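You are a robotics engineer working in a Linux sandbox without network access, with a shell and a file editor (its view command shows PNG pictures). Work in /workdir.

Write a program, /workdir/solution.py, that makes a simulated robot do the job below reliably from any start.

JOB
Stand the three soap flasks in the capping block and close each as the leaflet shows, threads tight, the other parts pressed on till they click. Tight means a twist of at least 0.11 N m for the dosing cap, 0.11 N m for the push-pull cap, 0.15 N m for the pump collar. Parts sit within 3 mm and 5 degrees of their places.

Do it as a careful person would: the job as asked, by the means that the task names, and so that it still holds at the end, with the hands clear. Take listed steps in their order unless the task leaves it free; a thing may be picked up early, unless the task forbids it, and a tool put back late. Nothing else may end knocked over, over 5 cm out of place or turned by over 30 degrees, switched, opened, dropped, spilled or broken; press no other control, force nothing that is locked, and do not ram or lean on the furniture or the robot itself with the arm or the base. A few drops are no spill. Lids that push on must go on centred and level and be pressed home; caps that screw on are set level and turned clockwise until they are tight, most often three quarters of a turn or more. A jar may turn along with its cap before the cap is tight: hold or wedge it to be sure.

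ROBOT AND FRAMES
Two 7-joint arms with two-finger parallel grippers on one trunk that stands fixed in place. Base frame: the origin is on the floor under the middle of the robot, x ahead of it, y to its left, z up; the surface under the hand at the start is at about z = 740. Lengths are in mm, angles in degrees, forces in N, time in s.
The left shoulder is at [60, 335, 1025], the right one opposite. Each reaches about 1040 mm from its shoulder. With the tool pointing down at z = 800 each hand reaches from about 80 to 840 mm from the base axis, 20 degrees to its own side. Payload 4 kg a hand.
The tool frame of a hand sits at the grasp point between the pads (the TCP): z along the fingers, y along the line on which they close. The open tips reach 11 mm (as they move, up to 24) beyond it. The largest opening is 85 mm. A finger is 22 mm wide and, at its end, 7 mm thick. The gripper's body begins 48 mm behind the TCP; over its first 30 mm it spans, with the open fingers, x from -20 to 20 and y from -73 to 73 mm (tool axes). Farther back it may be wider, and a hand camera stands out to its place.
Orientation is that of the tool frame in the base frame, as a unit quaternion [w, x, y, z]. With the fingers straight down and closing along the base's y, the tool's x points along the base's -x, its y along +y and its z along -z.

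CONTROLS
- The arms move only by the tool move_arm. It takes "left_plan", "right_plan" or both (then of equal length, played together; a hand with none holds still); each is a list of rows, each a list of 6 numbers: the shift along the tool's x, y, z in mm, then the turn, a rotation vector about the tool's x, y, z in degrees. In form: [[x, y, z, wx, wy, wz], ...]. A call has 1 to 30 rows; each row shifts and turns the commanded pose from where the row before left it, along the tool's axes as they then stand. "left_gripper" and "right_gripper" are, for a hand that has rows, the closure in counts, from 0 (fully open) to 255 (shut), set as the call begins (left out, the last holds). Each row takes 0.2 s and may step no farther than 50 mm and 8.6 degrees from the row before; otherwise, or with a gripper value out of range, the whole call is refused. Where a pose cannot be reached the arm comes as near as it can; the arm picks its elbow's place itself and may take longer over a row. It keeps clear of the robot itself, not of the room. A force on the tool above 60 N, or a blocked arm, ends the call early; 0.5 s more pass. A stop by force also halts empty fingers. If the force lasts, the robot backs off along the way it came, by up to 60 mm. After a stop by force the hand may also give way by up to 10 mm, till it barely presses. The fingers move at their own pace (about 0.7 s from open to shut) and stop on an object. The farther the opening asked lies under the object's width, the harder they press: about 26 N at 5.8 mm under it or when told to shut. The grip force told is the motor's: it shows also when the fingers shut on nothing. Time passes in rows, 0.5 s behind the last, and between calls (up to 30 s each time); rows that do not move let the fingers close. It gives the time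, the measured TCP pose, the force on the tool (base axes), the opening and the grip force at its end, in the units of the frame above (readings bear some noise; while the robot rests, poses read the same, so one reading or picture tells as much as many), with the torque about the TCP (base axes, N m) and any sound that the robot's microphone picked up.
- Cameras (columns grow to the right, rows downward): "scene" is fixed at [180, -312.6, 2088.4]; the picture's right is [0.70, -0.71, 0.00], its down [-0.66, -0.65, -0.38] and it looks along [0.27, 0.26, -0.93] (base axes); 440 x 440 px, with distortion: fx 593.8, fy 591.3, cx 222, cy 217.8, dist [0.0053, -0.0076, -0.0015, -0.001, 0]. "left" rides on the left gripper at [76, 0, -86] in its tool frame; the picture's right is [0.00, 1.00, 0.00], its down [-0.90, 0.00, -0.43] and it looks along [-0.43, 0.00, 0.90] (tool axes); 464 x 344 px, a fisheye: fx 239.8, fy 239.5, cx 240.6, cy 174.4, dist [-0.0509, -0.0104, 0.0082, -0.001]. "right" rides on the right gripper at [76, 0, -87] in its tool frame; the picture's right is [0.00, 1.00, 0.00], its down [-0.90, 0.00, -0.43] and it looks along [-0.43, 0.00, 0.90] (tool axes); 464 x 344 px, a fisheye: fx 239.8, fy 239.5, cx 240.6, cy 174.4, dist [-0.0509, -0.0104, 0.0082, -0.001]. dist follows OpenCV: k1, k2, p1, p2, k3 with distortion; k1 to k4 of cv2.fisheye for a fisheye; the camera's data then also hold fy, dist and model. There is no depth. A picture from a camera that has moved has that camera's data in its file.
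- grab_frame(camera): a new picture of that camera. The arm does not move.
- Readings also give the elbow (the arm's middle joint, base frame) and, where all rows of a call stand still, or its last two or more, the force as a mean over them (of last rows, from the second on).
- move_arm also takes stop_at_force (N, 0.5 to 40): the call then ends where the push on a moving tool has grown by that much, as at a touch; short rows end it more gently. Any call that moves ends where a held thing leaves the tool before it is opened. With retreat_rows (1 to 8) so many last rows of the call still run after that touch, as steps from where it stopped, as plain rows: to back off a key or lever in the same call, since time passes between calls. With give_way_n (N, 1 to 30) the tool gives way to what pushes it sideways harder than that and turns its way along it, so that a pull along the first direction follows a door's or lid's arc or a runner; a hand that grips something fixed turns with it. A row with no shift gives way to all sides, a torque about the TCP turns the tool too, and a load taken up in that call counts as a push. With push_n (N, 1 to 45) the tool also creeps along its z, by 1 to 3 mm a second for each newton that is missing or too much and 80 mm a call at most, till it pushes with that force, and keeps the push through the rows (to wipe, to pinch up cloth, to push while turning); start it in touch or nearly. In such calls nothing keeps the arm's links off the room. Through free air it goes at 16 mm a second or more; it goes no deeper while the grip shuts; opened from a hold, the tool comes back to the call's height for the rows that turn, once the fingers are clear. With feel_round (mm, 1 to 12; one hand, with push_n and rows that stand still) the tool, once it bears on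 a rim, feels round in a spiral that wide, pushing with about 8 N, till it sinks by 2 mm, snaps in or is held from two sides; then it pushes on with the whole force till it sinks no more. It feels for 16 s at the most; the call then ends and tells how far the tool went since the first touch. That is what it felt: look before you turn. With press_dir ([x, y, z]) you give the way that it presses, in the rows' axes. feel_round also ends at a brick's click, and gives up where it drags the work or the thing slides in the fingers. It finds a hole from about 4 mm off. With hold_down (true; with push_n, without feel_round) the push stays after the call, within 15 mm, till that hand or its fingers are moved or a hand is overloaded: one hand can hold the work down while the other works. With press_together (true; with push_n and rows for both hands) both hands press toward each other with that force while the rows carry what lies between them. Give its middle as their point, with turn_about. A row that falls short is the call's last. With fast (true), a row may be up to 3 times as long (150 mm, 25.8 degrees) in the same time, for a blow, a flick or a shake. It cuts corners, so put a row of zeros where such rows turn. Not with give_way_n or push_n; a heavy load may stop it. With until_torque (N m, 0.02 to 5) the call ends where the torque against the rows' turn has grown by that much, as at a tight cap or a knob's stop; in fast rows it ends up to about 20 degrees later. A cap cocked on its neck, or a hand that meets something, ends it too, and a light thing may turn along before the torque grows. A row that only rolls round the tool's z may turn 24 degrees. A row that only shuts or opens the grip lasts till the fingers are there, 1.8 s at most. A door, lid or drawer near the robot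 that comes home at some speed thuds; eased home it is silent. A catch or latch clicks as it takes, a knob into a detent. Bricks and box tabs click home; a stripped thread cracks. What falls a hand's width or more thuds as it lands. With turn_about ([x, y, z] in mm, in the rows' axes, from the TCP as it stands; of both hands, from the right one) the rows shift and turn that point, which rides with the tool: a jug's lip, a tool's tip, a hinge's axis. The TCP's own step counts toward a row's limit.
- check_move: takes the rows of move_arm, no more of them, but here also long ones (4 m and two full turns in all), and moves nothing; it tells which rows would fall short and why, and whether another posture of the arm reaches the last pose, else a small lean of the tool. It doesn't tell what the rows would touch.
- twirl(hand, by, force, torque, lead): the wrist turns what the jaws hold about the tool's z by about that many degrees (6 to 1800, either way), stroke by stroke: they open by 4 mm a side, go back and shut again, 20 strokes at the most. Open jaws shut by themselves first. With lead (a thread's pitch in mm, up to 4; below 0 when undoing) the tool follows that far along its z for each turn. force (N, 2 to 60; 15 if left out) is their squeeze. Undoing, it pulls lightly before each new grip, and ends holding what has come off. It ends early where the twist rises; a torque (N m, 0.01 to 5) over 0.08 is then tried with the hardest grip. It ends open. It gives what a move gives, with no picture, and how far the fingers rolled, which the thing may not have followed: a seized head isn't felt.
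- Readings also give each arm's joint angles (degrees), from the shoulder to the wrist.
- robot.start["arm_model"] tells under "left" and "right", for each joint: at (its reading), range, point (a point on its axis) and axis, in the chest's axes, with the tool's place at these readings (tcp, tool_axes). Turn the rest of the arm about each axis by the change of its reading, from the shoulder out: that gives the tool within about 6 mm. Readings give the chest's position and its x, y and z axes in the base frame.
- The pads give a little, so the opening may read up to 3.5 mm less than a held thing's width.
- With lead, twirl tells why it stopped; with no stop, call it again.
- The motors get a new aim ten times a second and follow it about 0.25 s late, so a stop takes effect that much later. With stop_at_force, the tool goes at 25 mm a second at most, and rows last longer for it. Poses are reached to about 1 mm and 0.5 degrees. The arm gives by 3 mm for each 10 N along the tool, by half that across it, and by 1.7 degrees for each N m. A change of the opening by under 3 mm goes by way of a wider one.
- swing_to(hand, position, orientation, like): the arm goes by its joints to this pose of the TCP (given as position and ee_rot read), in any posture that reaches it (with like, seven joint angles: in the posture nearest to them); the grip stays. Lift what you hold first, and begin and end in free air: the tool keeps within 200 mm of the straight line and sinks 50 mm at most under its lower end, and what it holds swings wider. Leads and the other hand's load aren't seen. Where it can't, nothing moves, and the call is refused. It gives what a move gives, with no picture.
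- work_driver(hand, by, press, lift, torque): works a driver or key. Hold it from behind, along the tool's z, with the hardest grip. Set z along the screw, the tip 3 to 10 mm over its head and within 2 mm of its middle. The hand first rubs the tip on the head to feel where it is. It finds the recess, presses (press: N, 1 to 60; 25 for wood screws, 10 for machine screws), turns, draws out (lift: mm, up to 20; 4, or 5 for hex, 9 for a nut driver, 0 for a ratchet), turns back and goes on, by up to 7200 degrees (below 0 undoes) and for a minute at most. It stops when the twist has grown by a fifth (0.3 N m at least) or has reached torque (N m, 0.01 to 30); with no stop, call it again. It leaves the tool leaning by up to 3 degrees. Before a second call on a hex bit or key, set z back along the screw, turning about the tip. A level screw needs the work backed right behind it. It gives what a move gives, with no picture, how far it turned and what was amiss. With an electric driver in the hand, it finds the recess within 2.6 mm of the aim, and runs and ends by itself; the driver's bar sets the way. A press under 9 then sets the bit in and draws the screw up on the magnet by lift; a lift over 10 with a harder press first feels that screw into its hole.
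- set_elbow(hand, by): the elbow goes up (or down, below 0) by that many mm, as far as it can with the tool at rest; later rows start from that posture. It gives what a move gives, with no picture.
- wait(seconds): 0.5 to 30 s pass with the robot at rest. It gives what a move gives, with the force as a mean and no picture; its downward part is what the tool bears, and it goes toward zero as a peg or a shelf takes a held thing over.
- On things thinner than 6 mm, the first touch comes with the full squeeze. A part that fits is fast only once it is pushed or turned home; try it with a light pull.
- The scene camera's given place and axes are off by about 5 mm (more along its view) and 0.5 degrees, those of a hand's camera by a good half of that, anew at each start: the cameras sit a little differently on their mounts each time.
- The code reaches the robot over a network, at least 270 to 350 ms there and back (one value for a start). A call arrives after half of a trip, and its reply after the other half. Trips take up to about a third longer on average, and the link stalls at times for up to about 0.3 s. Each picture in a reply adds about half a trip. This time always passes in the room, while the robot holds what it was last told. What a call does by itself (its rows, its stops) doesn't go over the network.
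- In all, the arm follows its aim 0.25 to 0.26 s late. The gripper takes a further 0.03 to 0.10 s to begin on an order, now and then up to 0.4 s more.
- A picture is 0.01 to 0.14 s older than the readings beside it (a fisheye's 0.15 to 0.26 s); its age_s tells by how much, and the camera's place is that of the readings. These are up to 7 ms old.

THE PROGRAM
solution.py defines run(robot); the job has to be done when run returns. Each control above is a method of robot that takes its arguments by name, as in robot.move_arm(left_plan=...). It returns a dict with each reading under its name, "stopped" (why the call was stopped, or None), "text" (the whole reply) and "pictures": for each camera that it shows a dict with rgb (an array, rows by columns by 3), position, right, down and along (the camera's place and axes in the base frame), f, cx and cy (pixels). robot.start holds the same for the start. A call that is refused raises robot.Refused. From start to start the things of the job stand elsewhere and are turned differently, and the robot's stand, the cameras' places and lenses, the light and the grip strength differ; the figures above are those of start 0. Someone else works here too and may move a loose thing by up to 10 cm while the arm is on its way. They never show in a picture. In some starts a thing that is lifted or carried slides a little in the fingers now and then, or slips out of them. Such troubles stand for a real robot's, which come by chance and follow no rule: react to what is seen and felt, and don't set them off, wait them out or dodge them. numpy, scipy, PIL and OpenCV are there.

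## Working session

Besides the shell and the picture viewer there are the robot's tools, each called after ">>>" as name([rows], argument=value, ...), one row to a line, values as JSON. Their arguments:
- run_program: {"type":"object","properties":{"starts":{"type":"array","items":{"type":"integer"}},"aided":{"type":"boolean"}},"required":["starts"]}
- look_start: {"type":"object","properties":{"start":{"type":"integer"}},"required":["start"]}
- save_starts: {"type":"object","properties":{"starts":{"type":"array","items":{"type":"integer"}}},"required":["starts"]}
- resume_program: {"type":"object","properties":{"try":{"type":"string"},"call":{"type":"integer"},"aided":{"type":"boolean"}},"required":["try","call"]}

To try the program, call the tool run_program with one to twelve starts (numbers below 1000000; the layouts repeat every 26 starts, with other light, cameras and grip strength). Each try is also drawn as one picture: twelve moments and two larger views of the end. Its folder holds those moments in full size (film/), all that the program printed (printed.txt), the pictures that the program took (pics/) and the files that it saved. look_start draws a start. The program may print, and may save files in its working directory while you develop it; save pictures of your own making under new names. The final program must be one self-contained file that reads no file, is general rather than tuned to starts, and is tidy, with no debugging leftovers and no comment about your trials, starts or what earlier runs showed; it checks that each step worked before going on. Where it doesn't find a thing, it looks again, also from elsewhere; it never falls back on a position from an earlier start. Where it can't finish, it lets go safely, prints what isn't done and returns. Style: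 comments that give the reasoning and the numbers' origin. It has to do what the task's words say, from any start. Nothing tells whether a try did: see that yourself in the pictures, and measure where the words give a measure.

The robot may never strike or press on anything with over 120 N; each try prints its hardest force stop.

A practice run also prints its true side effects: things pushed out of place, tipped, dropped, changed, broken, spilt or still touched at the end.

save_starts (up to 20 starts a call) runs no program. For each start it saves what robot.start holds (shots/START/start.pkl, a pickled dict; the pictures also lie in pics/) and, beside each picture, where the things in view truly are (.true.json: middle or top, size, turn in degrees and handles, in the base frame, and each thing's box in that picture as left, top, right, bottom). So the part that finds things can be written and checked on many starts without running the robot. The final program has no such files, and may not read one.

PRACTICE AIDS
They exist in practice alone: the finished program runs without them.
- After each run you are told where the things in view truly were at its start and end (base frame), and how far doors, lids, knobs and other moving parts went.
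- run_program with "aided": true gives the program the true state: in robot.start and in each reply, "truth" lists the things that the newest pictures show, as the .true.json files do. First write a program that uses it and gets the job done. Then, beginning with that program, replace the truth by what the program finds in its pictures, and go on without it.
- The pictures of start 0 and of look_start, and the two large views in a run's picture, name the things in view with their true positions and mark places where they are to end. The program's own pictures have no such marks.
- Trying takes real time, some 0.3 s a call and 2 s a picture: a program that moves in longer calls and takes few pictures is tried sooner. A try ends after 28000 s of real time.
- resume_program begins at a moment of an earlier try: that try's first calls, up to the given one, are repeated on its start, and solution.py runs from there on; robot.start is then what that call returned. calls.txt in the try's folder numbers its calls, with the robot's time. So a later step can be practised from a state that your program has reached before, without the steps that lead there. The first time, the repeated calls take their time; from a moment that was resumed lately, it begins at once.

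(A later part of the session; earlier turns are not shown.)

```bash
cd /workdir; cat src/e_arm.py src/f_plan.py
```

```text
# ---------------------------------------------------------------- the arms

class Trouble(Exception):
    """A step did not go as planned."""


def surface(low, high, spacing):
    """Points spread over the faces of a box."""
    grid = np.meshgrid(*[np.linspace(a, b, int(np.ceil((b - a) / spacing)) + 1) for a, b in zip(low, high)])
    X = np.stack(grid, -1).reshape(-1, 3)
    return X[box_distance(X, low, high) > -0.01]


# Motor, linkage, connector, camera and sensor module in the tool frame, from the task and from pictures.
PALM = np.vstack([rings(*[(z, 38) for z in range(-165, -84, 16)])] + [surface(low, high, 12) for low, high in (
    ((-20, -73, -85), (20, 73, -45)), ((-55, -20, -123), (-38, 20, -85)),
    ((38, -16, -118), (98, 16, -85)), ((35, -47, -175), (80, 47, -135)))])
UPPER_ARM, FOREARM, HAND = 420.8, 314.4, 309.7  # shoulder to elbow to wrist to TCP, from the arm model
FARTHEST = 720  # shoulder to wrist; this leaves the elbow bent by 23 degrees, clear of the stretched pose
TRUNK = 220  # the wrist stays this far ahead of the trunk's axis
NEAREST_WALL = 500  # taken for the side walls till the block is found: the robot stands up to 100 mm off the middle
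SAG = 12  # how far a held thing may have slid down in the fingers unnoticed
CAMERA = np.array([76.0, 0.0, -86.0])
STILL = [0.0] * 6


@lru_cache(None)
def finger_points(opening):
    return np.vstack([surface(low, high, 5.5) for low, high in finger_boxes(opening)])


def euler(R):
    """The angles about z, y and z that make up R."""
    return np.degrees([np.arctan2(R[1, 2], R[0, 2]), np.arccos(np.clip(R[2, 2], -1, 1)), np.arctan2(R[2, 1], -R[2, 0])])


def hand_for(held, thing):
    """Pose of the hand that puts the held thing, given in the tool frame, where `thing` is."""
    R = thing.R @ held.R.T
    return thing.p - R @ held.p, R


class Posture:
    def __init__(self, q, elbow, p, R):
        self.q, self.elbow, self.p, self.R = q, elbow, p, R
        self.wrist = p - HAND * R[:, 2]

    def spheres(self, opening, held=None):
        """Centres and radii that cover the forearm, the hand and what it holds."""
        links = np.vstack([np.linspace(self.elbow, self.wrist, 7), np.linspace(self.wrist, self.p - 170 * self.R[:, 2], 4)])
        parts = [(finger_points(round(opening)), 0), (PALM, 6)]  # the palm's boxes are rough, hence their margin
        if held is not None:
            low, high = held.shape.bounds
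            X = held.at(surface(low * [1, 1, 0], high, 12))
            parts += [(X, 0), (X - SAG * self.R[2], 0)]
        return (np.vstack([X @ self.R.T + self.p for X, _ in parts] + [links]),
                np.concatenate([np.full(len(X), radius) for X, radius in parts + [(links, 58)]]))


class Arm:
    """One arm: its kinematics, its readings, its moves and its camera."""

    def __init__(self, robot, name):
        self.robot, self.name, self.side = robot, name, 1 if name == 'left' else -1
        model, chest = robot.start['arm_model'][name], np.array(robot.start['chest position'])
        self.zero, self.limits = np.array(model['at']), np.array(model['range'])
        self.pivots, self.axes = chest + model['point'], unit(np.array(model['axis']))
        self.tcp, self.tool_axes = chest + model['tcp'], np.array(model['tool_axes']).T
        self.shoulder = np.r_[self.pivots[0, :2], self.pivots[1, 2]]
        self.camera = None
        self.held = None  # the thing between the fingers, in the tool frame
        self.parked = False
        self.shunned = []  # joint angles at which, or on the way to which, something went wrong
        self.read(robot.start)
        self.aim = self.p, self.R  # the commanded pose, from which rows count

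    def chain(self, q):
        """Tool pose, and a point on each joint's axis and that axis, at the joint angles q."""
        R, shift, points, axes = EYE, np.zeros(3), [], []
        for pivot, axis, angle in zip(self.pivots, self.axes, q - self.zero):
            points.append(R @ pivot + shift)
            axes.append(R @ axis)
            R = R @ turn(axis * angle)
            shift = points[-1] - R @ pivot
        return R @ self.tcp + shift, R @ self.tool_axes, np.array(points), np.array(axes)

    def posture_at(self, q):
        p, R, points, _ = self.chain(q)
        return Posture(q, points[3], p, R)

    def posture_for(self, p, R, wall=NEAREST_WALL):
        """An elbow-up posture that reaches the pose, or None. wall: how far out the wall on this arm's side is."""
        wrist = p - HAND * R[:, 2]
        line = wrist - self.shoulder
        span = np.linalg.norm(line)
        if not 280 < span < FARTHEST or wrist[0] < TRUNK:
            return None
        line /= span
        bend = np.degrees(np.arccos((span ** 2 - UPPER_ARM ** 2 - FOREARM ** 2) / (2 * UPPER_ARM * FOREARM)))
        rise = np.arccos((span ** 2 + UPPER_ARM ** 2 - FOREARM ** 2) / (2 * span * UPPER_ARM))
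        up = unit(UP - line[2] * line)
        for swivel in (10, 25, -5, 40, -20):
            out = turn(line * self.side * swivel) @ up
            upper, hinge = np.cos(rise) * line + np.sin(rise) * out, np.cross(out, line)
            elbow, frame = self.shoulder + UPPER_ARM * upper, np.array([np.cross(hinge, upper), hinge, upper]).T
            q = np.r_[euler(frame), bend, euler((frame @ turn([0, bend, 0])).T @ R * [-1, -1, 1])]
            q *= [-self.side, 1, self.side, 1, self.side, 1, self.side]
            if abs(q[4]) > 100:  # the wrist bends the other way instead of twisting so far
                q[4:] = wrap(q[4:] * [1, -1, 1] + [180, 0, 180])
            # Shoulder and wrist stay well off their straight poses, where the joints next to them would spin.
            if (self.side * elbow[1] < wall - 90 and q[1] > 6 and abs(q[5]) > 15 and abs(q[2]) < 100
                    and np.all(q > self.limits[:, 0] + 6) and np.all(q < self.limits[:, 1] - 6)):
                return Posture(q, elbow, p, R)
        return None

    def exact(self, posture):
        """The joint angles corrected for the small offsets between the links, which posture_for leaves out."""
        q = posture.q
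        for _ in range(3):
            p, R, points, axes = self.chain(q)
            J = np.vstack([np.cross(axes, p - points).T, HAND * axes.T])
            error = np.r_[posture.p - p, HAND * np.radians(turn_vector(posture.R @ R.T))]
            q = q + np.degrees(J.T @ np.linalg.solve(J @ J.T + 4 * np.eye(6), error))
        return q

    def read(self, reply):
        self.p, self.q, self.force, self.torque = (
            np.array(reply[f'{self.name}_{key}'], float) for key in ('position', 'joint angles', 'contact_force', 'wrist_torque'))
        self.R = Rotation.from_quat(np.roll(reply[f'{self.name}_ee_rot'], -1)).as_matrix()
        self.opening = reply[f'{self.name}_gripper_width']
        self.stopped, self.heard = reply['stopped'], str(reply.get('heard', ''))

    def call(self, control, **arguments):
        """Every move goes through here, so that a held thing is missed as soon as it slips."""
        opening = self.opening
        self.read(getattr(self.robot, control)(**arguments))
        self.parked = False
        if self.stopped:
            self.aim = self.p, self.R
        if self.held is None:
            return
        # The thinnest thing is gripped at 14 mm, so fingers that are nearly shut are empty.
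        if self.opening < 3 or 'left the tool' in str(self.stopped):
            name, self.held = self.held.name, None
            raise Trouble(f'the {name} slipped out of the fingers')
        if abs(self.opening - opening) > 3:
            raise Trouble(f'the {self.held.name} slid so far that the fingers hold it by another part')

    def swing(self, posture, halvings=2):
        """Go by the joints; this ends more exactly than rows do. A refused swing is tried in two halves."""
        aim, self.aim, q = self.aim, (posture.p, posture.R), self.exact(posture)
        try:
            self.call('swing_to', hand=self.name, position=posture.p.tolist(), like=q.tolist(),
                      orientation=np.roll(Rotation.from_matrix(posture.R).as_quat(), 1).tolist())
        except self.robot.Refused as refusal:
            self.aim = aim
            if not halvings:
                raise Trouble(f'the robot refused a swing ({refusal})')
            self.swing(self.posture_at((self.q + q) / 2), halvings - 1)
            self.swing(posture, halvings - 1)
        if self.stopped or np.linalg.norm(self.force) > 15:
            self.aim = self.p, self.R
            raise Trouble('the hand has run into something')

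    def follow(self, poses, **options):
        """Go through the poses, one row each. Tells whether a guard ended the move early."""
        heard = ''
        for first in range(0, len(poses), 30):
            rows = []
            for p, R in poses[first:first + 30]:
                rows.append(np.r_[(p - self.aim[0]) @ self.aim[1], turn_vector(self.aim[1].T @ R)].tolist())
                self.aim = p, R
            self.call('move_arm', **{f'{self.name}_plan': rows}, **options)
            heard = self.heard = heard + self.heard
            if self.stopped:
                return True
        return False

    def slide(self, *points, step=20.0, **options):
        """Go straight from point to point without turning."""
        poses = [self.aim]
        for p in points:
            count = int(np.linalg.norm(p - poses[-1][0]) / step) + 1
            poses += [(x, self.aim[1]) for x in np.linspace(poses[-1][0], p, count + 1)[1:]]
        return self.follow(poses[1:], **options)

    def rise(self, height):
        self.slide(self.aim[0] + UP * height)

    def set_opening(self, opening):
        counts = np.interp(opening, [0, 18, 31.9, 58.4, 85], [255, 200, 160, 80, 0])  # measured on the gripper
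        self.call('move_arm', **{f'{self.name}_plan': [STILL], f'{self.name}_gripper': int(round(counts))})

    def bear_down(self, depth, force):
        """Go down by up to that depth, till the force has grown by that much; the harder the push, the slower.

        It is all one call of at most 30 rows, since the growth counts from the start of a call.
        """
        return self.slide(self.aim[0] - UP * depth, step=max(2 if force < 10 else 1.2, depth / 29), stop_at_force=force)

    def release(self, opening):
        self.held = None
        self.set_opening(opening)

    def load(self):
        """The held thing in the base frame."""
        return self.held.moved(self.p + self.R @ self.held.p, self.R @ self.held.R)

    def look(self):
        picture = self.robot.grab_frame(camera=self.name)['pictures'][self.name]
        self.camera = self.camera or Camera(picture)
        return View(self.camera, picture, self.p, self.R, self.opening)

# ---------------------------------------------------------------- planning

# Width between the pads, and the band of heights over the thing's base that has this width.
GRIPS = {'insert': (15.5, 11, 27), 'dosing cap': (36, 0, 38), 'push-pull cap': (30.5, 0, 17), 'nozzle': (18, 0, 17),
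         'dust cover': (28, 0, 27), 'pump': (14, 87, 102), 'collar': (32.5, 0, 17), 'pump head': (26, 12, 24),
         **{name: (34, 56, 85) for name in FLASKS}}  # a flask gripped lower would meet the palm with its neck
LEANS = (0, 12, 24, 36, 46, 56, 72, 90, 108, 130)  # between the fingers and the thing's axis
STEEPEST = np.cos(np.radians(58))  # a hand that leans farther meets the bench with its connector
LIFTS = {'pump': 100}  # its dip tube has to leave the holder
SAFE = 20  # clearance wanted on the way through the air


def spins(name):
    """The turns about its axis that leave a thing looking the same."""
    return (0, 180) if name in FLASKS else (0,) if name == 'pump head' else range(0, 360, 15)


def sides(name):
    """The sides from which it can be gripped, as (turn about its axis, width)."""
    if name in FLASKS:
        return (0, 34), (90, 52)
    if name == 'pump head':  # the spout has to pass between the fingers
        return [(angle + end, 26) for angle in (0, -25, 25, -50, 50) for end in (0, 180)]
    return [(0, GRIPS[name][0])]


def grasp(name, side, width, lean, rests):
    """The thing in the tool frame, gripped so that the pads cover as much of its band as they can.

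    rests: pairs of a pose of the thing and the height that the fingers have to stay over there.
    """
    _, low, high = GRIPS[name]
    R, reach = tool(side, lean), UP * tip_reach(width)
    out, height = (axis.ravel() for axis in np.mgrid[-26:26.1, low - 10:high + 12])
    tips = np.outer(out, yawed(side)[:, 0]) + np.outer(height, UP)
    fingers = (np.vstack([corners(*box) for box in finger_boxes(width)]) - reach) @ R.T
    allowed = np.ones(len(tips), bool)
    for thing, floor in rests:
        allowed &= thing.at(tips)[:, 2] + (fingers @ thing.R[2]).min() >= floor
    if low > 0:  # a flange lies under the band
        allowed &= height + (corners((-11, 0, -14), (11, 0, 0)) @ R[2]).min() >= low + 1.5
    if name == 'pump head':
        spout = (np.linspace([10, 0, 19.5], [32, 0, 19.5], 8) - tips[:, None]) @ R + reach
        allowed &= np.min([box_distance(spout, *box).min(1) for box in finger_boxes(width)], 0) > 4
    band = (np.outer(np.arange(low + 0.5, high), UP) - tips[:, None]) @ R
    covered = (np.abs(band[..., 0]) < 10) & (band[..., 2] < 0) & (band[..., 2] > -36)
    length = covered.sum(1)
    off_middle = np.abs(np.sum(band[..., 0] * covered, 1)) / np.maximum(length, 1)
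    score = np.where(allowed & (length >= 4), np.minimum(length, 26) - 0.3 * off_middle + 0.02 * height, 0)
    best = np.argmax(score)
    if score[best] <= 0:
        return None, 0
    return Thing(name, reach - tips[best] @ R, R.T), length[best]


def headroom(held, thing):
    """How far the hand has to rise from its grasp till the fingertips are 25 mm over the thing."""
    p, R = hand_for(held, thing)
    return thing.top + 25 - (p[2] + 23 * R[2, 2] - 11 * abs(R[2, 0]))


class Choice:
    """A posture for gripping a thing, with the opening that there is room for and the posture above it."""

    def __init__(self, cost, thing, posture, above, opening):
        self.cost, self.thing, self.posture, self.above, self.opening = cost, thing, posture, above, opening


class Plan:
    def __init__(self, cost, arm, held, width, pick, place):
        self.cost, self.arm, self.held, self.width, self.pick, self.place = cost, arm, held, width, pick, place


class Planner:
    def __init__(self, scene, arms):
        self.scene, self.arms = scene, arms

    def posture(self, arm, p, R):
        # Each arm leaves the far side of the bench to the other, which is parked there.
        wall = SIDE_WALL + arm.side * self.scene['block'].p[1]
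        return arm.posture_for(p, R, wall) if arm.side * (p[1] - 50) > -250 else None

    def room(self, posture, opening, skip=(), held=None):
        return self.scene.gap(*posture.spheres(opening, held), skip)

    def strain(self, arm, posture, roll):
        """Cost of a posture: a stretched arm, a twisted or back-bent wrist, the last joint's roll to it, and mishaps there."""
< truncated lines 302-314 >
... lower than the other by 16 degrees
                continue
            posture = self.posture(arm, p, R)
            above = posture and self.posture(arm, p + UP * max(headroom(held, thing), lift), R)
            if above and abs(above.q[6] - posture.q[6]) < 90:
                reachable.append((cost + self.strain(arm, above, roll) + 15 * abs(R[2, 1]), thing, posture, above))
        best = None
        for cost, thing, posture, above in sorted(reachable, key=lambda option: option[0]):
            if best and cost >= best.cost:
                break
            for gap, extra in ((7, 0), (3.5, 4), (2, 10)) if width else ((0, 0),):  # gap between each pad and the thing
                room = self.room(posture, width + 2 * gap, [thing.name])
                total = cost + extra + 2 * max(8 - room, 0)
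                if room > 1 and (not best or total < best.cost):
                    best = Choice(total, thing, posture, above, width + 2 * gap)
        return best

    def transfer(self, thing, goals, lift, rock=0):
        """The best grasp that takes the thing to one of the goals, given as (cost, thing), or None.

        rock: by how much the pads may be askew to the thing, which they then tip as they close.
        """
        name, best = thing.name, None
        level = 0 if thing.tilt < 3 or len(spins(name)) < 3 else heading(thing.R[2])  # makes the closing line level
        starts = [(0, thing.moved(R=thing.R @ yawed(level + spin))) for spin in spins(name)]
        if rock:
            starts = [(0, start.nudged(np.r_[0, 0, 0, start.R[:, 0] * angle])) for _, start in starts for angle in (rock, -rock)]
        for lean, sign, (side, width), higher in product(LEANS, (1, -1), sides(name), (0, 7)):
            slant = max(lean, abs(thing.tilt - lean)) if goals[0][1].tilt < 3 else abs(lean - 90)
            cost = 0.2 * slant + 2 * (sign < 0) + higher + 0.05 * abs(wrap(2 * side))
            if (best and cost >= best.cost) or (lean == 0 and sign < 0):
                continue
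            # The start and the goal in which the hand points down most steeply set the depth of the grasp.
            along = tool(side, sign * lean)[:, 2]
            start, goal = (min(options, key=lambda option: option[1].R[2] @ along)[1] for options in (starts, goals))
            if max(start.R[2] @ along, goal.R[2] @ along) > -STEEPEST:
                continue
            margin = 3.5 if thing.tilt < 3 else 2
            base = goal.p[2] if goal.tilt < 3 else TABLE
            held, length = grasp(name, side, width, sign * lean, [(start, thing.bottom + margin + higher), (goal, base + margin)])
            if held is None:
                continue
            cost += 0.5 * max(12 - length, 0)
            for arm in self.arms:
                pick = self.choose(arm, held, width, starts, arm.q[6], LIFTS.get(name, 0))
                place = pick and self.choose(arm, held, width, goals, pick.posture.q[6], lift)
                if place:
                    total = cost + pick.cost + place.cost + 2 * arm.parked
                    if not best or total < best.cost:
                        best = Plan(total, arm, held, width, pick, place)
        return best

    def to_seat(self, thing):
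        """The plan that takes the thing straight to its seat. One that lies or leans is stood up first, if it can stand."""
        seat = self.scene.seat(thing.name)
        if thing.tilt < 4 or thing.name == 'pump':
            goals = [(0, seat.moved(R=seat.R @ yawed(spin))) for spin in spins(thing.name)]
            return self.transfer(thing, goals, self.scene.entry(thing.name) + 30)
        return None

    def aside(self, thing):
        """The plan that stands the thing in a free place, or else lays it there so that it can be stood up."""
        stand, lie = self.stand_goals(thing), self.lie_goals(thing)
        if thing.name == 'pump':
            return self.transfer(thing, lie, 30) if thing.tilt > 30 else None
        if thing.tilt < 30:
            return self.transfer(thing, stand, 30) or self.transfer(thing, stand, 30, rock=14)
        return self.transfer(thing, stand, 30) or self.transfer(thing, lie, 30)

    def touch(self, thing, off_middle=np.zeros(3)):
        """The plan that sets the shut fingertips on the thing's top."""
        plans = []
        top = thing.middle + off_middle + UP * (thing.shape.girth if 45 < thing.tilt < 135 else thing.shape.height / 2)
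        poses = [(0, Thing(thing.name, top - UP * thing.shape.height, yawed(yaw))) for yaw in range(0, 360, 15)]
        for lean, arm in product((0, 12, -12, 24, -24, 36, 46), self.arms):
            R = tool(0, lean)
            edge = np.array([-11 * np.sign(round(R[2, 0], 3)), 0, tip_reach(0)])  # the tips' lowest edge
            held = Thing(thing.name, edge - thing.shape.height * R[2], R.T)
            choice = self.choose(arm, held, 0, poses, arm.q[6], 0)
            if choice:
                plans.append(Plan(choice.cost + 0.3 * abs(lean) + 4 * arm.parked, arm, held, 0, choice, None))
        if not plans:
            raise Trouble(f'there is no room to touch the {thing.name}')
        return min(plans, key=lambda plan: plan.cost)

    def way_out(self, thing):
        """The shift over its floor, 40 mm at most, that gives the fingers the most room on two sides of the thing."""
        others, floor, width = self.scene.screens(thing), self.scene.floor(thing.middle), 2 * thing.shape.girth + 6
        body = thing.at(thing.shape.points[::3])
        body[:, 2] = np.maximum(body[:, 2], floor + 5)
        fingers = np.vstack([surface(*box, 11) for box in finger_boxes(width)]) - UP * tip_reach(width)
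        hands = np.array([fingers @ (self.scene['block'].R @ tool(yaw)).T for yaw in range(0, 180, 15)])
        hands += np.r_[thing.middle[:2], floor + 4]

        def distance(X):
            return np.min([other.distance(X) for other in others] + [self.scene.wall_distance(X)], 0)

        options, least = [], min(distance(body).min(), 1) - 0.5
        for angle in range(0, 360, 15):
            for length in range(2, 41):
                shift = yawed(angle) @ [length, 0, 0]
                if distance(body + shift).min() < least or self.scene.floor(thing.middle + 1.2 * shift) != floor:
                    break
                options.append((0.1 * length - min(distance(hands + shift).min(1).max(), 10), shift))
        if not options:
            raise Trouble(f'the {thing.name} is stuck where it cannot be gripped')
        return min(options, key=lambda option: option[0])[1]

    def hemmed_in(self):
        """Rehearse the steps; returns the first part near the block that would be hard to grip when its turn comes."""
        future = Planner(self.scene.copy(), self.arms)
        for name in ORDER:
            if name in self.scene.mounted:
                continue
            if name in PARTS and self.scene['block'].distance(self.scene[name].middle) < 120:
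                plan = future.to_seat(self.scene[name])
                if not plan or plan.pick.cost + 0.2 * angle_between(plan.pick.posture.R[:, 2], -UP) > 14:
                    return name
            future.scene.things[name] = future.scene.seat(name)
            future.scene.mounted.append(name)
        return None

    def arcs(self, arm, held, width, cap):
        """Turns of the hand about the cap's axis, 8 degrees apart and clockwise, each with the number that may follow."""
        postures, stack = [], self.scene.stack(cap)
        for i in range(45):
            p, R = hand_for(held, cap.moved(R=yawed(-8 * i) @ cap.R))
            posture = self.posture(arm, p + UP * headroom(held, cap), R) and self.posture(arm, p, R)
            postures.append(posture if posture and self.room(posture, width + 12, stack) > 4 else None)
        counts = []
        for first in range(45):
            run = list(takewhile(bool, postures[first:] + postures[:first]))
            steps = [abs(b.q[6] - a.q[6]) < 40 for a, b in zip(run, run[1:])]  # the last joint cannot pass its end
            counts.append(len(list(takewhile(bool, steps))))
        return postures, counts

    def strokes(self, cap):
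        """The arm, the grasp and the first posture for the longest strokes on a cap, and their rows."""
        width, options = GRIPS[cap.name][0], []
        for lean, arm in product((0, 12, 24, 36), self.arms):
            held, _ = grasp(cap.name, 0, width, lean, [(cap, cap.p[2] + 3.5)])
            postures, counts = self.arcs(arm, held, width, cap)
            first = int(np.argmax(counts))
            rows = min(counts[first] - 3, 24)  # three rows are kept back for the last tightening
            if rows >= 3:
                first = (first + (counts[first] - 3 - rows) // 2) % 45
                options.append((100 / rows + 0.15 * lean + 2 * arm.parked, arm, held, postures[first], rows))
        if not options:
            raise Trouble(f'there is no room to turn the {cap.name}')
        return min(options, key=lambda option: option[0])[1:]

    def free_spots(self, thing, count=3):
        """Places on the bench within easy reach of both arms, with room for the fingers all round."""
        grid = np.array([[x, y, TABLE + 8] for x in range(400, 561, 20) for y in range(-140, 221, 20)], float)
        room = np.min([other.distance(grid) for other in self.scene.others(thing.name)], 0)
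        need = 45 + thing.shape.height / 2
        cost = np.maximum(need - room, 0) + 0.03 * np.linalg.norm(grid - thing.p, axis=1) + 0.04 * np.abs(grid[:, 0] - 470)
        spots = []
        for _ in range(count):
            best = np.argmin(cost)
            spots.append((0.3 * cost[best], np.r_[grid[best, :2], TABLE]))
            cost[np.linalg.norm(grid - grid[best], axis=1) < 70] = np.inf
        return spots

    def stand_goals(self, thing):
        if thing.name == 'pump':  # it stands only in its holder
            return [(0, thing.moved(self.scene['tube'].p + 3 * UP, yawed(yaw))) for yaw in range(0, 360, 20)]
        # A pump head is best stood with its spout to the robot, as it is to end.
        return [(cost + 0.05 * abs(yaw - 180) * (thing.name == 'pump head'), thing.moved(p, yawed(yaw)))
                for cost, p in self.free_spots(thing) for yaw in range(0, 360, 20)]

    def lie_goals(self, thing):
        """Lying with its top to the robot, from where a hand that leans back can stand it up."""
        shape, rolls = thing.shape, (90, 270) if thing.name in FLASKS else (0, 180)
        poses = [(cost + 0.1 * abs(yaw - 180), p, yawed(yaw) @ turn([0, 90, 0]) @ yawed(roll))
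                 for cost, p in self.free_spots(thing) for yaw in range(140, 221, 20) for roll in rolls]
        return [(cost, thing.moved(p + UP * shape.girth - R[:, 2] * shape.height / 2, R)) for cost, p, R in poses]

    def viewpoint(self, target, direction, distance):
        """An arm and a posture that see the target from about this direction, above the fingers in the picture."""
        options = []
        for arm, yaw, lean in product(self.arms, range(0, 360, 15), (-40, -25, -10, 5, 25, 45)):
            R = tool(yaw, lean)
            sight = R @ unit(np.array([-0.2, 0, 1]))
            posture = self.posture(arm, target - distance * sight - R @ CAMERA, R)
            if posture:
                cost = 0.4 * angle_between(-sight, direction) + self.strain(arm, posture, arm.q[6]) + 6 * arm.parked
                options.append((cost, arm, posture, sight))
        for _, arm, posture, sight in sorted(options, key=lambda option: option[0]):
            line = target - np.outer(np.arange(35, distance, 8), sight)
            if self.room(posture, 85) > SAFE and all(thing.distance(line).min() > 0 for thing in self.scene.others()
                                                     if thing.distance(target) > 10):
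                return arm, posture
        raise Trouble('there is no place to look from')

    def swing_room(self, arm, start, end):
        """By how much a swing between two sets of joint angles keeps the clearance that it should."""
        count = int(np.max(np.abs(end - start) * [3, 3, 2, 2, 1.5, 1.5, 0.7]) / 6) + 2  # steps of about 20 mm
        postures = [arm.posture_at(q) for q in np.linspace(start, end, count)]
        skip = [arm.held.name] if arm.held else []
        rooms = [self.room(posture, arm.opening, skip, arm.held) for posture in postures]
        if arm.held and arm.held.name in FLASKS:  # an open flask must not tip on the way
            tilts = [angle_between(posture.R @ arm.held.R[:, 2], UP) for posture in postures]
            if max(tilts) > max(tilts[0], tilts[-1]) + 15:
                return -5
        # Close to its ends a swing cannot have more room than they have.
        steps = np.arange(count)
        return np.min(rooms - np.minimum(SAFE, np.minimum(rooms[0] + 2 * steps, rooms[-1] + 2 * steps[::-1]) - 2))

    def raised(self, arm, p, R, height):
        """The pose lifted to that height, and drawn towards the shoulder as far as the arm needs."""
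        inward = unit((arm.shoulder - p) * [1, 1, 0])
        postures = (self.posture(arm, np.r_[p[:2], height] + back * inward, R) for back in (0, 25, 50, 100, 150))
        return next(filter(None, postures), None) if height > p[2] + 10 else None

    def route(self, arm, goal):
        """Postures that lead to the goal clear of everything: as low as may be, so that nothing can fall far."""
        known = {}

        def room(start, end):
            if (start, end) not in known:
                known[start, end] = self.swing_room(arm, arm.exact(start) if start else arm.q, arm.exact(end))
            return known[start, end]

        def routes():
            yield [goal]
            for height in range(860, 1150, 40):
                up, over = self.raised(arm, arm.p, arm.R, height), self.raised(arm, goal.p, goal.R, height)
                yield from ([*vias, goal] for vias in ([up], [over], [up, over]) if all(vias))
            for height, ends in product((960, 1040, 1120), (False, True)):
                up, over = self.raised(arm, arm.p, arm.R, height), self.raised(arm, goal.p, goal.R, height)
                near = self.posture(arm, np.array([450, (arm.p[1] + goal.p[1]) / 2, height]), goal.R if ends else arm.R)
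                yield [*filter(None, (up, near, over)), goal]

        best = -12, None  # a route with less than half of the wanted clearance will not do
        for route in routes():
            least = 0
            for start, end in zip([None] + route, route):
                least = min(least, room(start, end))
                if least <= best[0]:
                    break
            if least >= 0:
                return route
            best = max(best, (least, route), key=lambda option: option[0])
        if best[1] is None:
            raise Trouble('there is no clear way for the arm')
        return best[1]
```

```bash
cd /workdir; cat src/g_job.py
```

```text
# ---------------------------------------------------------------- the job

PRESSED = ('insert', 'nozzle', 'dust cover', 'pump head')
TIGHT = {'dosing cap': 0.11, 'push-pull cap': 0.11, 'collar': 0.15}  # from the task
LEAD = 4.0  # pitch of the threads
# Sideways offsets to try in turn where a thing meets a rim; a part goes on from about 2 mm off.
PROBES = [np.zeros(3)] + [yawed(a) @ [r, 0, 0] for r, first in ((1.6, 0), (3.0, 45)) for a in range(first, 360, 90)]
# Poses as (TCP, yaw, lean) from which the cameras see the whole bench from all sides, above the leaflet's top.
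SURVEY = {'left': [((560, 250, 1050), 0, -15), ((640, 200, 1060), 90, 0), ((620, 280, 1070), 180, 0), ((630, 290, 1060), 270, 0)],
          'right': [((570, -290, 1050), 0, -12), ((660, -230, 1060), 270, 0), ((620, -130, 1070), 180, 0), ((630, -130, 1060), 90, 0)]}
ELSEWHERE = ((0, 0), (-110, 70), (10, -110))  # shifts of those poses, ahead and outward, for a further look
PARK = {'left': (400, 450, 1070), 'right': (400, -350, 1070)}


class Job:
    def __init__(self, robot):
        self.arms = [Arm(robot, 'left'), Arm(robot, 'right')]
        self.scene = Scene()
        self.planner = Planner(self.scene, self.arms)
        self.done = []  # names of the steps that are finished and checked
        self.handled = None  # name of the thing that a hand last reached for
        self.heading_for = None  # the arm that last set out for a posture, and that posture
        self.unsure = []  # names of the things that need a closer look
        self.missed = {}  # name -> the place where a hand last did not see the thing
        self.turned = 0.0  # how far the cap that is being screwed on has been turned

    # ---- moving

    def reach(self, arm, p, R):
        posture = self.planner.posture(arm, p, R)
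        if posture is None:
            raise Trouble('a place is out of reach')
        return posture

    def park_posture(self, arm):
        postures = (arm.posture_for(np.array(PARK[arm.name], float), tool(yaw)) for yaw in range(0, 360, 15))
        return min(filter(None, postures), key=lambda posture: abs(posture.q[6] - arm.q[6]))

    def park(self, arm):
        if not arm.parked:
            for via in self.planner.route(arm, self.park_posture(arm)):
                arm.swing(via)
            arm.parked = True

    def travel(self, arm, posture):
        self.park(self.arms[arm is self.arms[0]])
        self.heading_for = arm, posture
        for via in self.planner.route(arm, posture):
            arm.swing(via)

    # ---- looking

    def overview(self, ahead, outward):
        """Pictures of the whole bench by both hands."""
        views = []
        for arm in self.arms:
            postures = [arm.posture_for(np.add(p, [ahead, outward * arm.side, 0.0]), tool(yaw, lean))
                        for p, yaw, lean in SURVEY[arm.name]]
            arm.set_opening(85)
            own = []
            for posture in sorted(filter(None, postures), key=lambda posture: -posture.q[6] * np.sign(arm.q[6])):
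                arm.swing(posture)
                own.append(arm.look())
            arm.swing(self.park_posture(arm))
            arm.parked = True
            if not self.scene.things:
                balance(arm.camera, own)
            views += own
        return views

    def survey(self):
        """Find everything, from more places if anything is missing."""
        for arm in self.arms:
            arm.rise(max(1050 - arm.p[2], 1))
        views = []
        for shift in ELSEWHERE:
            views += self.overview(*shift)
            self.scene.survey(views)
            missing = [thing.name for thing in self.scene.others('leaflet', *ON_BOARD) if thing.match < 0.25]
            if not missing:
                break
        else:
            raise Trouble(f'nowhere to be seen: {", ".join(missing)}')
        self.unsure = [name for name in ORDER if self.scene.doubtful(self.scene[name])]

    def search(self):
        """Look over the bench again after something was not as expected."""
        for arm in self.arms:
            self.park(arm)
        views = []
        for shift in ELSEWHERE:
            views += self.overview(*shift)
            moved = self.scene.refresh(views, self.handled)
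            for name in moved:
                thing = self.scene[name]
                # A cup that has been dropped may stand on its head, which only a close look tells.
                if thing.match > 0.15 and (name in CUPS or self.scene.doubtful(thing)) and not self.scene.on_seat(name):
                    self.examine(name)
            missing = [name for name in moved if self.scene[name].match < SEEN]
            if not missing:
                return
        raise Trouble(f'nowhere to be seen: {", ".join(missing)}')

    def close_ups(self, thing, directions):
        views = []
        for direction in directions:
            arm, posture = self.planner.viewpoint(thing.middle, direction, 180 + thing.shape.height)
            arm.set_opening(85)
            self.travel(arm, posture)
            views.append(arm.look())
        return views

    def examine(self, name):
        """Look at a thing from above and from three sides; if it lies, two of them are its ends."""
        thing = self.scene[name]
        first = heading(thing.R[:, 2]) if 45 < thing.tilt < 135 else 90
        sides = sorted((first, first + 180, first + 90 * np.sign(wrap(first))), key=lambda angle: angle % 360)
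        self.scene.refine(name, self.close_ups(thing, [yawed(angle) @ [1, 0, 0.8] for angle in sides] + [UP]))

    # ---- picking and placing

    def sight(self, plan):
        """Bring the hand over the thing and look. Returns its pose, turned about its axis as the plan has it."""
        arm, pick, name = plan.arm, plan.pick, plan.held.name
        self.handled = name
        arm.set_opening(pick.opening)
        self.travel(arm, pick.above)
        view = arm.look()
        was, now = self.scene[name], self.scene.track(name, [view])
        for thing in self.scene.vanished(view) + [was] * (now is None):
            # A thing that a search has found again where it was missed merely does not show from here.
            if np.linalg.norm(thing.middle - self.missed.get(thing.name, 0)) > 4:
                self.missed[thing.name] = thing.middle
                raise Trouble(f'the {thing.name} is not where it was')
        now = now or was
        # One view is less exact than a survey, but more exact than the place where a hand let go.
        trust = 0.8 if name in self.scene.set_down else 0.3
        return pick.thing.nudged(trust * np.r_[now.middle - was.middle, turn_vector(now.R @ was.R.T)])

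    def take_hold(self, arm, held, width, thing):
        """From above, go down round the thing and grip it."""
        p, R = hand_for(held, thing)
        clear = headroom(held, thing)
        arm.swing(self.reach(arm, p + UP * (clear - 15), R))
        if arm.slide(p, step=4, stop_at_force=5):
            arm.rise(clear)
            raise Trouble(f'the fingers met something on the way down to the {thing.name}')
        self.grip(arm, held, width)

    def pick(self, plan):
        thing = self.sight(plan)
        self.take_hold(plan.arm, plan.held, plan.width, thing)
        plan.arm.rise(max(headroom(plan.held, thing), LIFTS.get(thing.name, 0)))

    def grip(self, arm, held, width):
        off = (arm.aim[0] - arm.p) @ arm.R * [1, 0, 1]  # the pads centre it between them, but not along them
        arm.set_opening(0)
        if abs(arm.opening - width) > 3.5:  # the pads give by that much at most, says the task
            reading = arm.opening
            arm.release(max(width, reading) + 8)
            arm.rise(60)
            raise Trouble(f'the fingers closed to {reading:.0f} mm, which is not the {held.name}')
        arm.held = held.moved(held.p + off)

    def let_go(self, arm, opening):
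        held, thing = arm.held, arm.load()
        self.scene[thing.name] = thing
        arm.release(opening)
        arm.rise(headroom(held, thing))

    def set_down(self, arm, place):
        """Put the held thing on the bench, or the pump into its holder, by touch."""
        thing = place.thing
        height = 30 + (LIFTS.get(thing.name, 0) if thing.tilt < 30 else 0)
        p, R = hand_for(arm.held, thing)
        self.travel(arm, self.reach(arm, p + UP * height, R))
        arm.bear_down(height + 12, 4)
        self.let_go(arm, place.opening)
        self.scene[thing.name] = thing
        self.scene.set_down.add(thing.name)

    def put_down(self, arm):
        """Set what the hand holds on a free place, as it is gripped."""
        load, planner = arm.load(), self.planner
        for goals in (planner.stand_goals(load), planner.lie_goals(load)):
            place = planner.choose(arm, arm.held, max(arm.opening, GRIPS[load.name][0]), goals, arm.q[6], 30)
            if place:
                return self.set_down(arm, place)
        raise Trouble(f'there is no place to set the {load.name} down')

    def put_aside(self, name):
        """Take the thing to a free place, standing if that can be done. Tells False if it cannot be gripped."""
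        plan, tilt = self.planner.aside(self.scene[name]), self.scene[name].tilt
        if plan:
            self.pick(plan)
            self.set_down(plan.arm, plan.place)
            if tilt > 4:  # it was turned in the air, so it may have toppled
                self.examine(name)
        return bool(plan)

    def fingertips_on(self, thing, off_middle=np.zeros(3)):
        """Touch the thing's top with the shut fingers. Returns the arm and the height of its TCP over that top."""
        plan = self.planner.touch(thing, off_middle)
        arm, touch = plan.arm, plan.pick.posture
        arm.set_opening(0)
        self.travel(arm, plan.pick.above)
        arm.swing(self.reach(arm, touch.p + UP * 14, touch.R))
        if not arm.bear_down(22, 3):
            arm.rise(35)
            raise Trouble(f'the fingertips do not feel the {thing.name}')
        return arm, touch.p[2] - plan.pick.thing.top

    def drag(self, name):
        """Draw a thing that cannot be gripped to where it has more room."""
        thing = self.scene[name]
        shift, self.handled = self.planner.way_out(thing), name
        arm, _ = self.fingertips_on(thing, unit(shift) * 0.3 * thing.shape.girth)
        arm.slide(arm.aim[0] + shift, step=1.5, push_n=5, press_dir=(-UP @ arm.aim[1]).tolist())
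        arm.aim = arm.p, arm.R
        arm.rise(45)
        self.scene[name] = thing.moved(thing.p + shift)
        self.examine(name)

    def make_room(self, name):
        """Change something so that the thing, or its seat, can be got at."""
        thing, seat = self.scene[name], self.scene.seat(name)
        # A thing that stands free already gains nothing by being moved, so then its seat is what is hemmed in.
        free = thing.tilt < 4 and any(np.linalg.norm(p - thing.p) < 15 for _, p in self.planner.free_spots(thing))
        if not free and self.put_aside(name):
            return
        spot = (seat if free else thing).middle
        for other in sorted(self.scene.loose(), key=lambda other: other.distance(spot)):
            if other.name != name and other.distance(spot) < (120 if other.name in FLASKS else 50) and self.put_aside(other.name):
                return
        self.drag(name)

    def fetch(self, name):
        """Get the thing into a hand, in a grasp that suits its seat; it is set down and gripped anew as needed."""
        for _ in range(8):
            plan = self.planner.to_seat(self.scene[name])
            if plan:
                self.pick(plan)
                return plan
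            self.make_room(name)
        raise Trouble(f'the {name} could not be gripped as it has to be')

    def clear_block(self):
        """Parts that the flasks would hem in, once they stand in the block, are moved away while there is room."""
        for _ in range(10):
            name = self.planner.hemmed_in()
            if name is None:
                return
            self.make_room(name)

    def set_on(self, arm, seat):
        """Lower the held thing on to its seat by touch, trying a little to each side where it meets a rim."""
        name, entry = seat.name, self.scene.entry(seat.name)
        miss, rest = (entry, 0) if name in FLASKS else np.subtract(SEATS[name][1:3], SEATS[name][3])
        p, R = hand_for(arm.held, seat)
        self.travel(arm, self.reach(arm, p + UP * (entry + 30), R))
        # A flask can slide far before the fingers lose it; its bottom then arrives that much earlier.
        hover, inside = (entry + 25, entry - 5) if name in FLASKS else (entry + SAG, (miss + rest) / 2)

        def height():
            return arm.p[2] - p[2]

        for probe in PROBES:
            arm.swing(self.reach(arm, p + probe + UP * hover, R))
            if name in PRESSED:
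                # The fingers hold about 15 N; the arm gives by 5 mm under that.
                arm.bear_down(hover + 12, 14)
                if 'snap' in arm.heard or height() < miss - 5.5:
                    return
            else:
                # At each stop the hand gives way sideways, so going on from there follows a lead-in.
                for _ in range(5):
                    before = height()
                    arm.bear_down(before - rest + 8, 6 if name in FLASKS else 4)
                    if height() < rest + 3 or height() > before - 1:
                        break
                if height() < inside:
                    return
            arm.rise(hover - height())
        raise Trouble(f'the {name} would not go on')

    def press_home(self, name):
        """Press a part that sits on its seat with the fingertips, which can push harder than they can hold."""
        home = self.scene.seat(name).top
        arm, over = self.fingertips_on(self.scene[name])
        clicked = False
        for force in (22, 36):
            if not clicked:
                arm.bear_down(25, force)
                clicked = 'snap' in arm.heard
        proud = arm.p[2] - over - home
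        arm.rise(35)
        # A part that has not clicked stands 3 mm proud or more.
        if not clicked and abs(proud) > 2:
            raise Trouble(f'the {name} does not click')
        return arm

    # ---- turning

    def twist(self, arm, angle, step, still=0, **options):
        """Turn the held thing clockwise about its axis, following a thread down; returns the angle turned."""
        axis, (p, R), before = arm.load().p, arm.aim, arm.R
        angles = np.linspace(0, angle, int(np.ceil(abs(angle) / step)) + 1)[1:]
        poses = [(axis + yawed(-a) @ (p - axis) - UP * LEAD * a / 360, yawed(-a) @ R) for a in angles]
        arm.follow(poses + poses[-1:] * still, **options)
        return angle / 2 + float(wrap(heading(before[:, 1]) - heading(arm.R[:, 1]) - angle / 2))

    def resistance(self, arm):
        """The torque that the held thing puts up against a clockwise turn about its axis."""
        return arm.torque[2] + np.cross(arm.p - arm.load().p, arm.force)[2] / 1000

    def tighten(self, arm, name):
        """Turn on in small steps with the torque read at rest. Tells whether it rose well over the limit."""
        torques = [0, 0]
        for _ in range(10):
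            self.turned += self.twist(arm, 2, 1, still=2)
            torques.append(self.resistance(arm))
            if torques[-1] > 2 * TIGHT[name] or min(torques[-3:]) > 1.25 * TIGHT[name]:
                return True
        return False

    def undo(self, arm, angle):
        """Turn a cap that has gone on crooked back by the last stroke, and take it off if a light pull will do."""
        self.turned += self.twist(arm, -angle - 15, 8)
        if self.turned < 0 and not arm.slide(arm.aim[0] + UP * 20, step=1, stop_at_force=3):
            self.scene.mounted.remove(arm.held.name)

    def regrip(self, last, cap, arm, held, start):
        """Grip the cap at the start of a stroke. `last` is the arm that has just let go of it, if any."""
        width, p_start = GRIPS[cap.name][0], cap.p - start.R @ held.p
        if arm is last and abs(arm.R[2, 2] - start.R[2, 2]) < 0.01:
            back = (heading(start.R[:, 1]) - heading(arm.R[:, 1]) + 20) % 360 - 20
            (p, R), angles = arm.aim, np.linspace(0, back, int(abs(back) / 8) + 2)[1:]
            arm.follow([(cap.p + yawed(a) @ (p - cap.p), yawed(a) @ R) for a in angles])
            arm.swing(self.reach(arm, p_start, start.R))
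            self.grip(arm, held, width)
        else:
            if last:
                last.rise(headroom(held, cap))
            arm.set_opening(width + 12)
            self.travel(arm, self.reach(arm, p_start + UP * headroom(held, cap), start.R))
            self.take_hold(arm, held, width, cap.moved(R=start.R @ held.R))

    def screw(self, arm, name):
        """Screw the cap down, stroke by stroke. `arm` is the one that holds it on its thread, if any."""
        width, home = GRIPS[name][0], self.scene.seat(name).p[2]
        rest = home + SEATS[name][2] - SEATS[name][3]
        rows = min(self.planner.arcs(arm, arm.held, width, arm.load())[1][0] - 3, 24) if arm else 0
        strokes = None
        while self.turned < 1000:
            if rows > 0:
                before = self.turned
                self.turned += self.twist(arm, 8 * rows, 8, until_torque=0.15)
                if arm.stopped and self.tighten(arm, name):
                    # The flask has turned along to the walls of its pocket; this brings it back to the middle.
                    self.twist(arm, -5.5, 2, still=1)
                    if self.turned < 270:  # the task's three quarters of a turn
                        self.undo(arm, self.turned - before)
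                        raise Trouble(f'the {name} binds before it is down')
                    return self.let_go(arm, width + 12)
            cap = arm.load() if arm else self.scene[name]
            cap = self.scene[name] = Thing(name, np.r_[cap.p[:2], max(rest - LEAD * self.turned / 360, home)])
            if arm:
                arm.release(width + 12)
            strokes = strokes or self.planner.strokes(cap)
            self.regrip(arm, cap, *strokes[:3])
            arm, rows = strokes[0], strokes[3]
        raise Trouble(f'the {name} does not get tight')

    def aim_spout(self, arm):
        """Turn the pump head, which is free on its stem, till its spout points as the leaflet shows."""
        name = 'pump head'
        for _ in range(4):
            head = self.confirm(arm, name)
            error = float(wrap(heading(head.R[:, 0]) - heading(self.scene.seat(name).R[:, 0])))
            if abs(error) < 2.5:  # half of what the task allows
                return
            head = self.scene[name] = self.scene[name].moved(R=head.R)
            plan = self.planner.transfer(head, [(0, head.nudged(np.r_[0, 0, 0, 0, 0, -np.clip(error, -60, 60)]))], 0)
            if plan is None:
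                break
            arm = plan.arm
            arm.set_opening(plan.pick.opening)
            self.travel(arm, plan.pick.above)
            self.take_hold(arm, plan.held, plan.width, head)
            self.twist(arm, np.clip(error, -60, 60), 3, still=1)
            self.let_go(arm, plan.pick.opening)
        raise Trouble('the spout does not point the right way')

    # ---- the steps

    def confirm(self, arm, name):
        """The thing as it is seen on its seat, from where the hand is or else from two sides."""
        thing = self.scene[name]
        seen = (arm and self.scene.track(name, [arm.look()])
                or self.scene.track(name, self.close_ups(thing, [yawed(angle) @ [1, 0, 1] for angle in (135, 225)])))
        if not seen:
            self.scene.mounted.remove(name)
            raise Trouble(f'the {name} is not seen on its seat')
        return seen

    def mount(self, name):
        """One step of the leaflet. After a mishap it goes on from whatever state the thing is in."""
        arm, clicked, scene = None, False, self.scene
        if name not in scene.mounted:
            self.turned = 0.0
            if not scene.on_seat(name):
                if name in FLASKS:
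                    self.clear_block()
                plan = self.fetch(name)
                arm = plan.arm
                self.set_on(arm, plan.place.thing)
                clicked = 'snap' in arm.heard
            scene.mounted.append(name)
        if name in TIGHT:
            self.screw(arm, name)
        elif arm:
            self.let_go(arm, plan.place.opening)
        if name in PRESSED and not clicked:
            arm = self.press_home(name)
        scene[name] = scene[name].moved(np.r_[scene[name].p[:2], scene.seat(name).p[2]])
        if name == 'pump head':
            self.aim_spout(arm)
        elif name not in TIGHT:  # for a cap, the torque and the number of turns are the proof
            self.confirm(arm, name)

    def free_hands(self):
        """Take the hands up out of whatever they are at, and empty them."""
        for arm in self.arms:
            if arm.held and arm.held.name in self.scene.mounted:
                self.let_go(arm, arm.opening + 12)
            elif arm.held:
                arm.rise(max(self.scene.top_under(arm.load()) - arm.load().bottom, 0) + SAG + 5)
                self.put_down(arm)
            elif not arm.parked and arm.p[2] < 950:  # higher than that it is clear of the closed flasks
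                arm.rise(30)

    def recover(self, name):
        if self.heading_for:
            arm, posture = self.heading_for
            arm.shunned.append(posture.q)
        self.free_hands()
        if name in self.scene.mounted:
            self.confirm(None, name)
        self.search()

    def do(self):
        self.survey()
        for name in ORDER:
            for attempt in range(8):
                try:
                    if attempt:
                        self.recover(name)
                    while self.unsure:
                        self.examine(self.unsure.pop())
                    self.mount(name)
                    self.done.append(name)
                    break
                except Trouble as trouble:
                    print(f'{name}: {trouble}')
            else:
                return

    def withdraw(self):
        """Leave nothing in the fingers and take the hands clear."""
        try:
            self.free_hands()
        except Trouble:
            for arm in self.arms:
                if arm.held:  # lower it on to whatever is under it
                    arm.bear_down(arm.load().bottom - TABLE + 10, 4)
                    self.let_go(arm, arm.opening + 12)
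        if self.scene.things:  # before that, the hands are still up where they look from
            for arm in self.arms:
                self.park(arm)


def run(robot):
    job = Job(robot)
    for stage in (job.do, job.withdraw):
        try:
            stage()
        except (Trouble, robot.Refused) as trouble:
            print(trouble)
    undone = [name for name in ORDER if name not in job.done]
    print(f'Not done: {", ".join(undone)}.' if undone else 'The three flasks stand in the block and are closed.')
```

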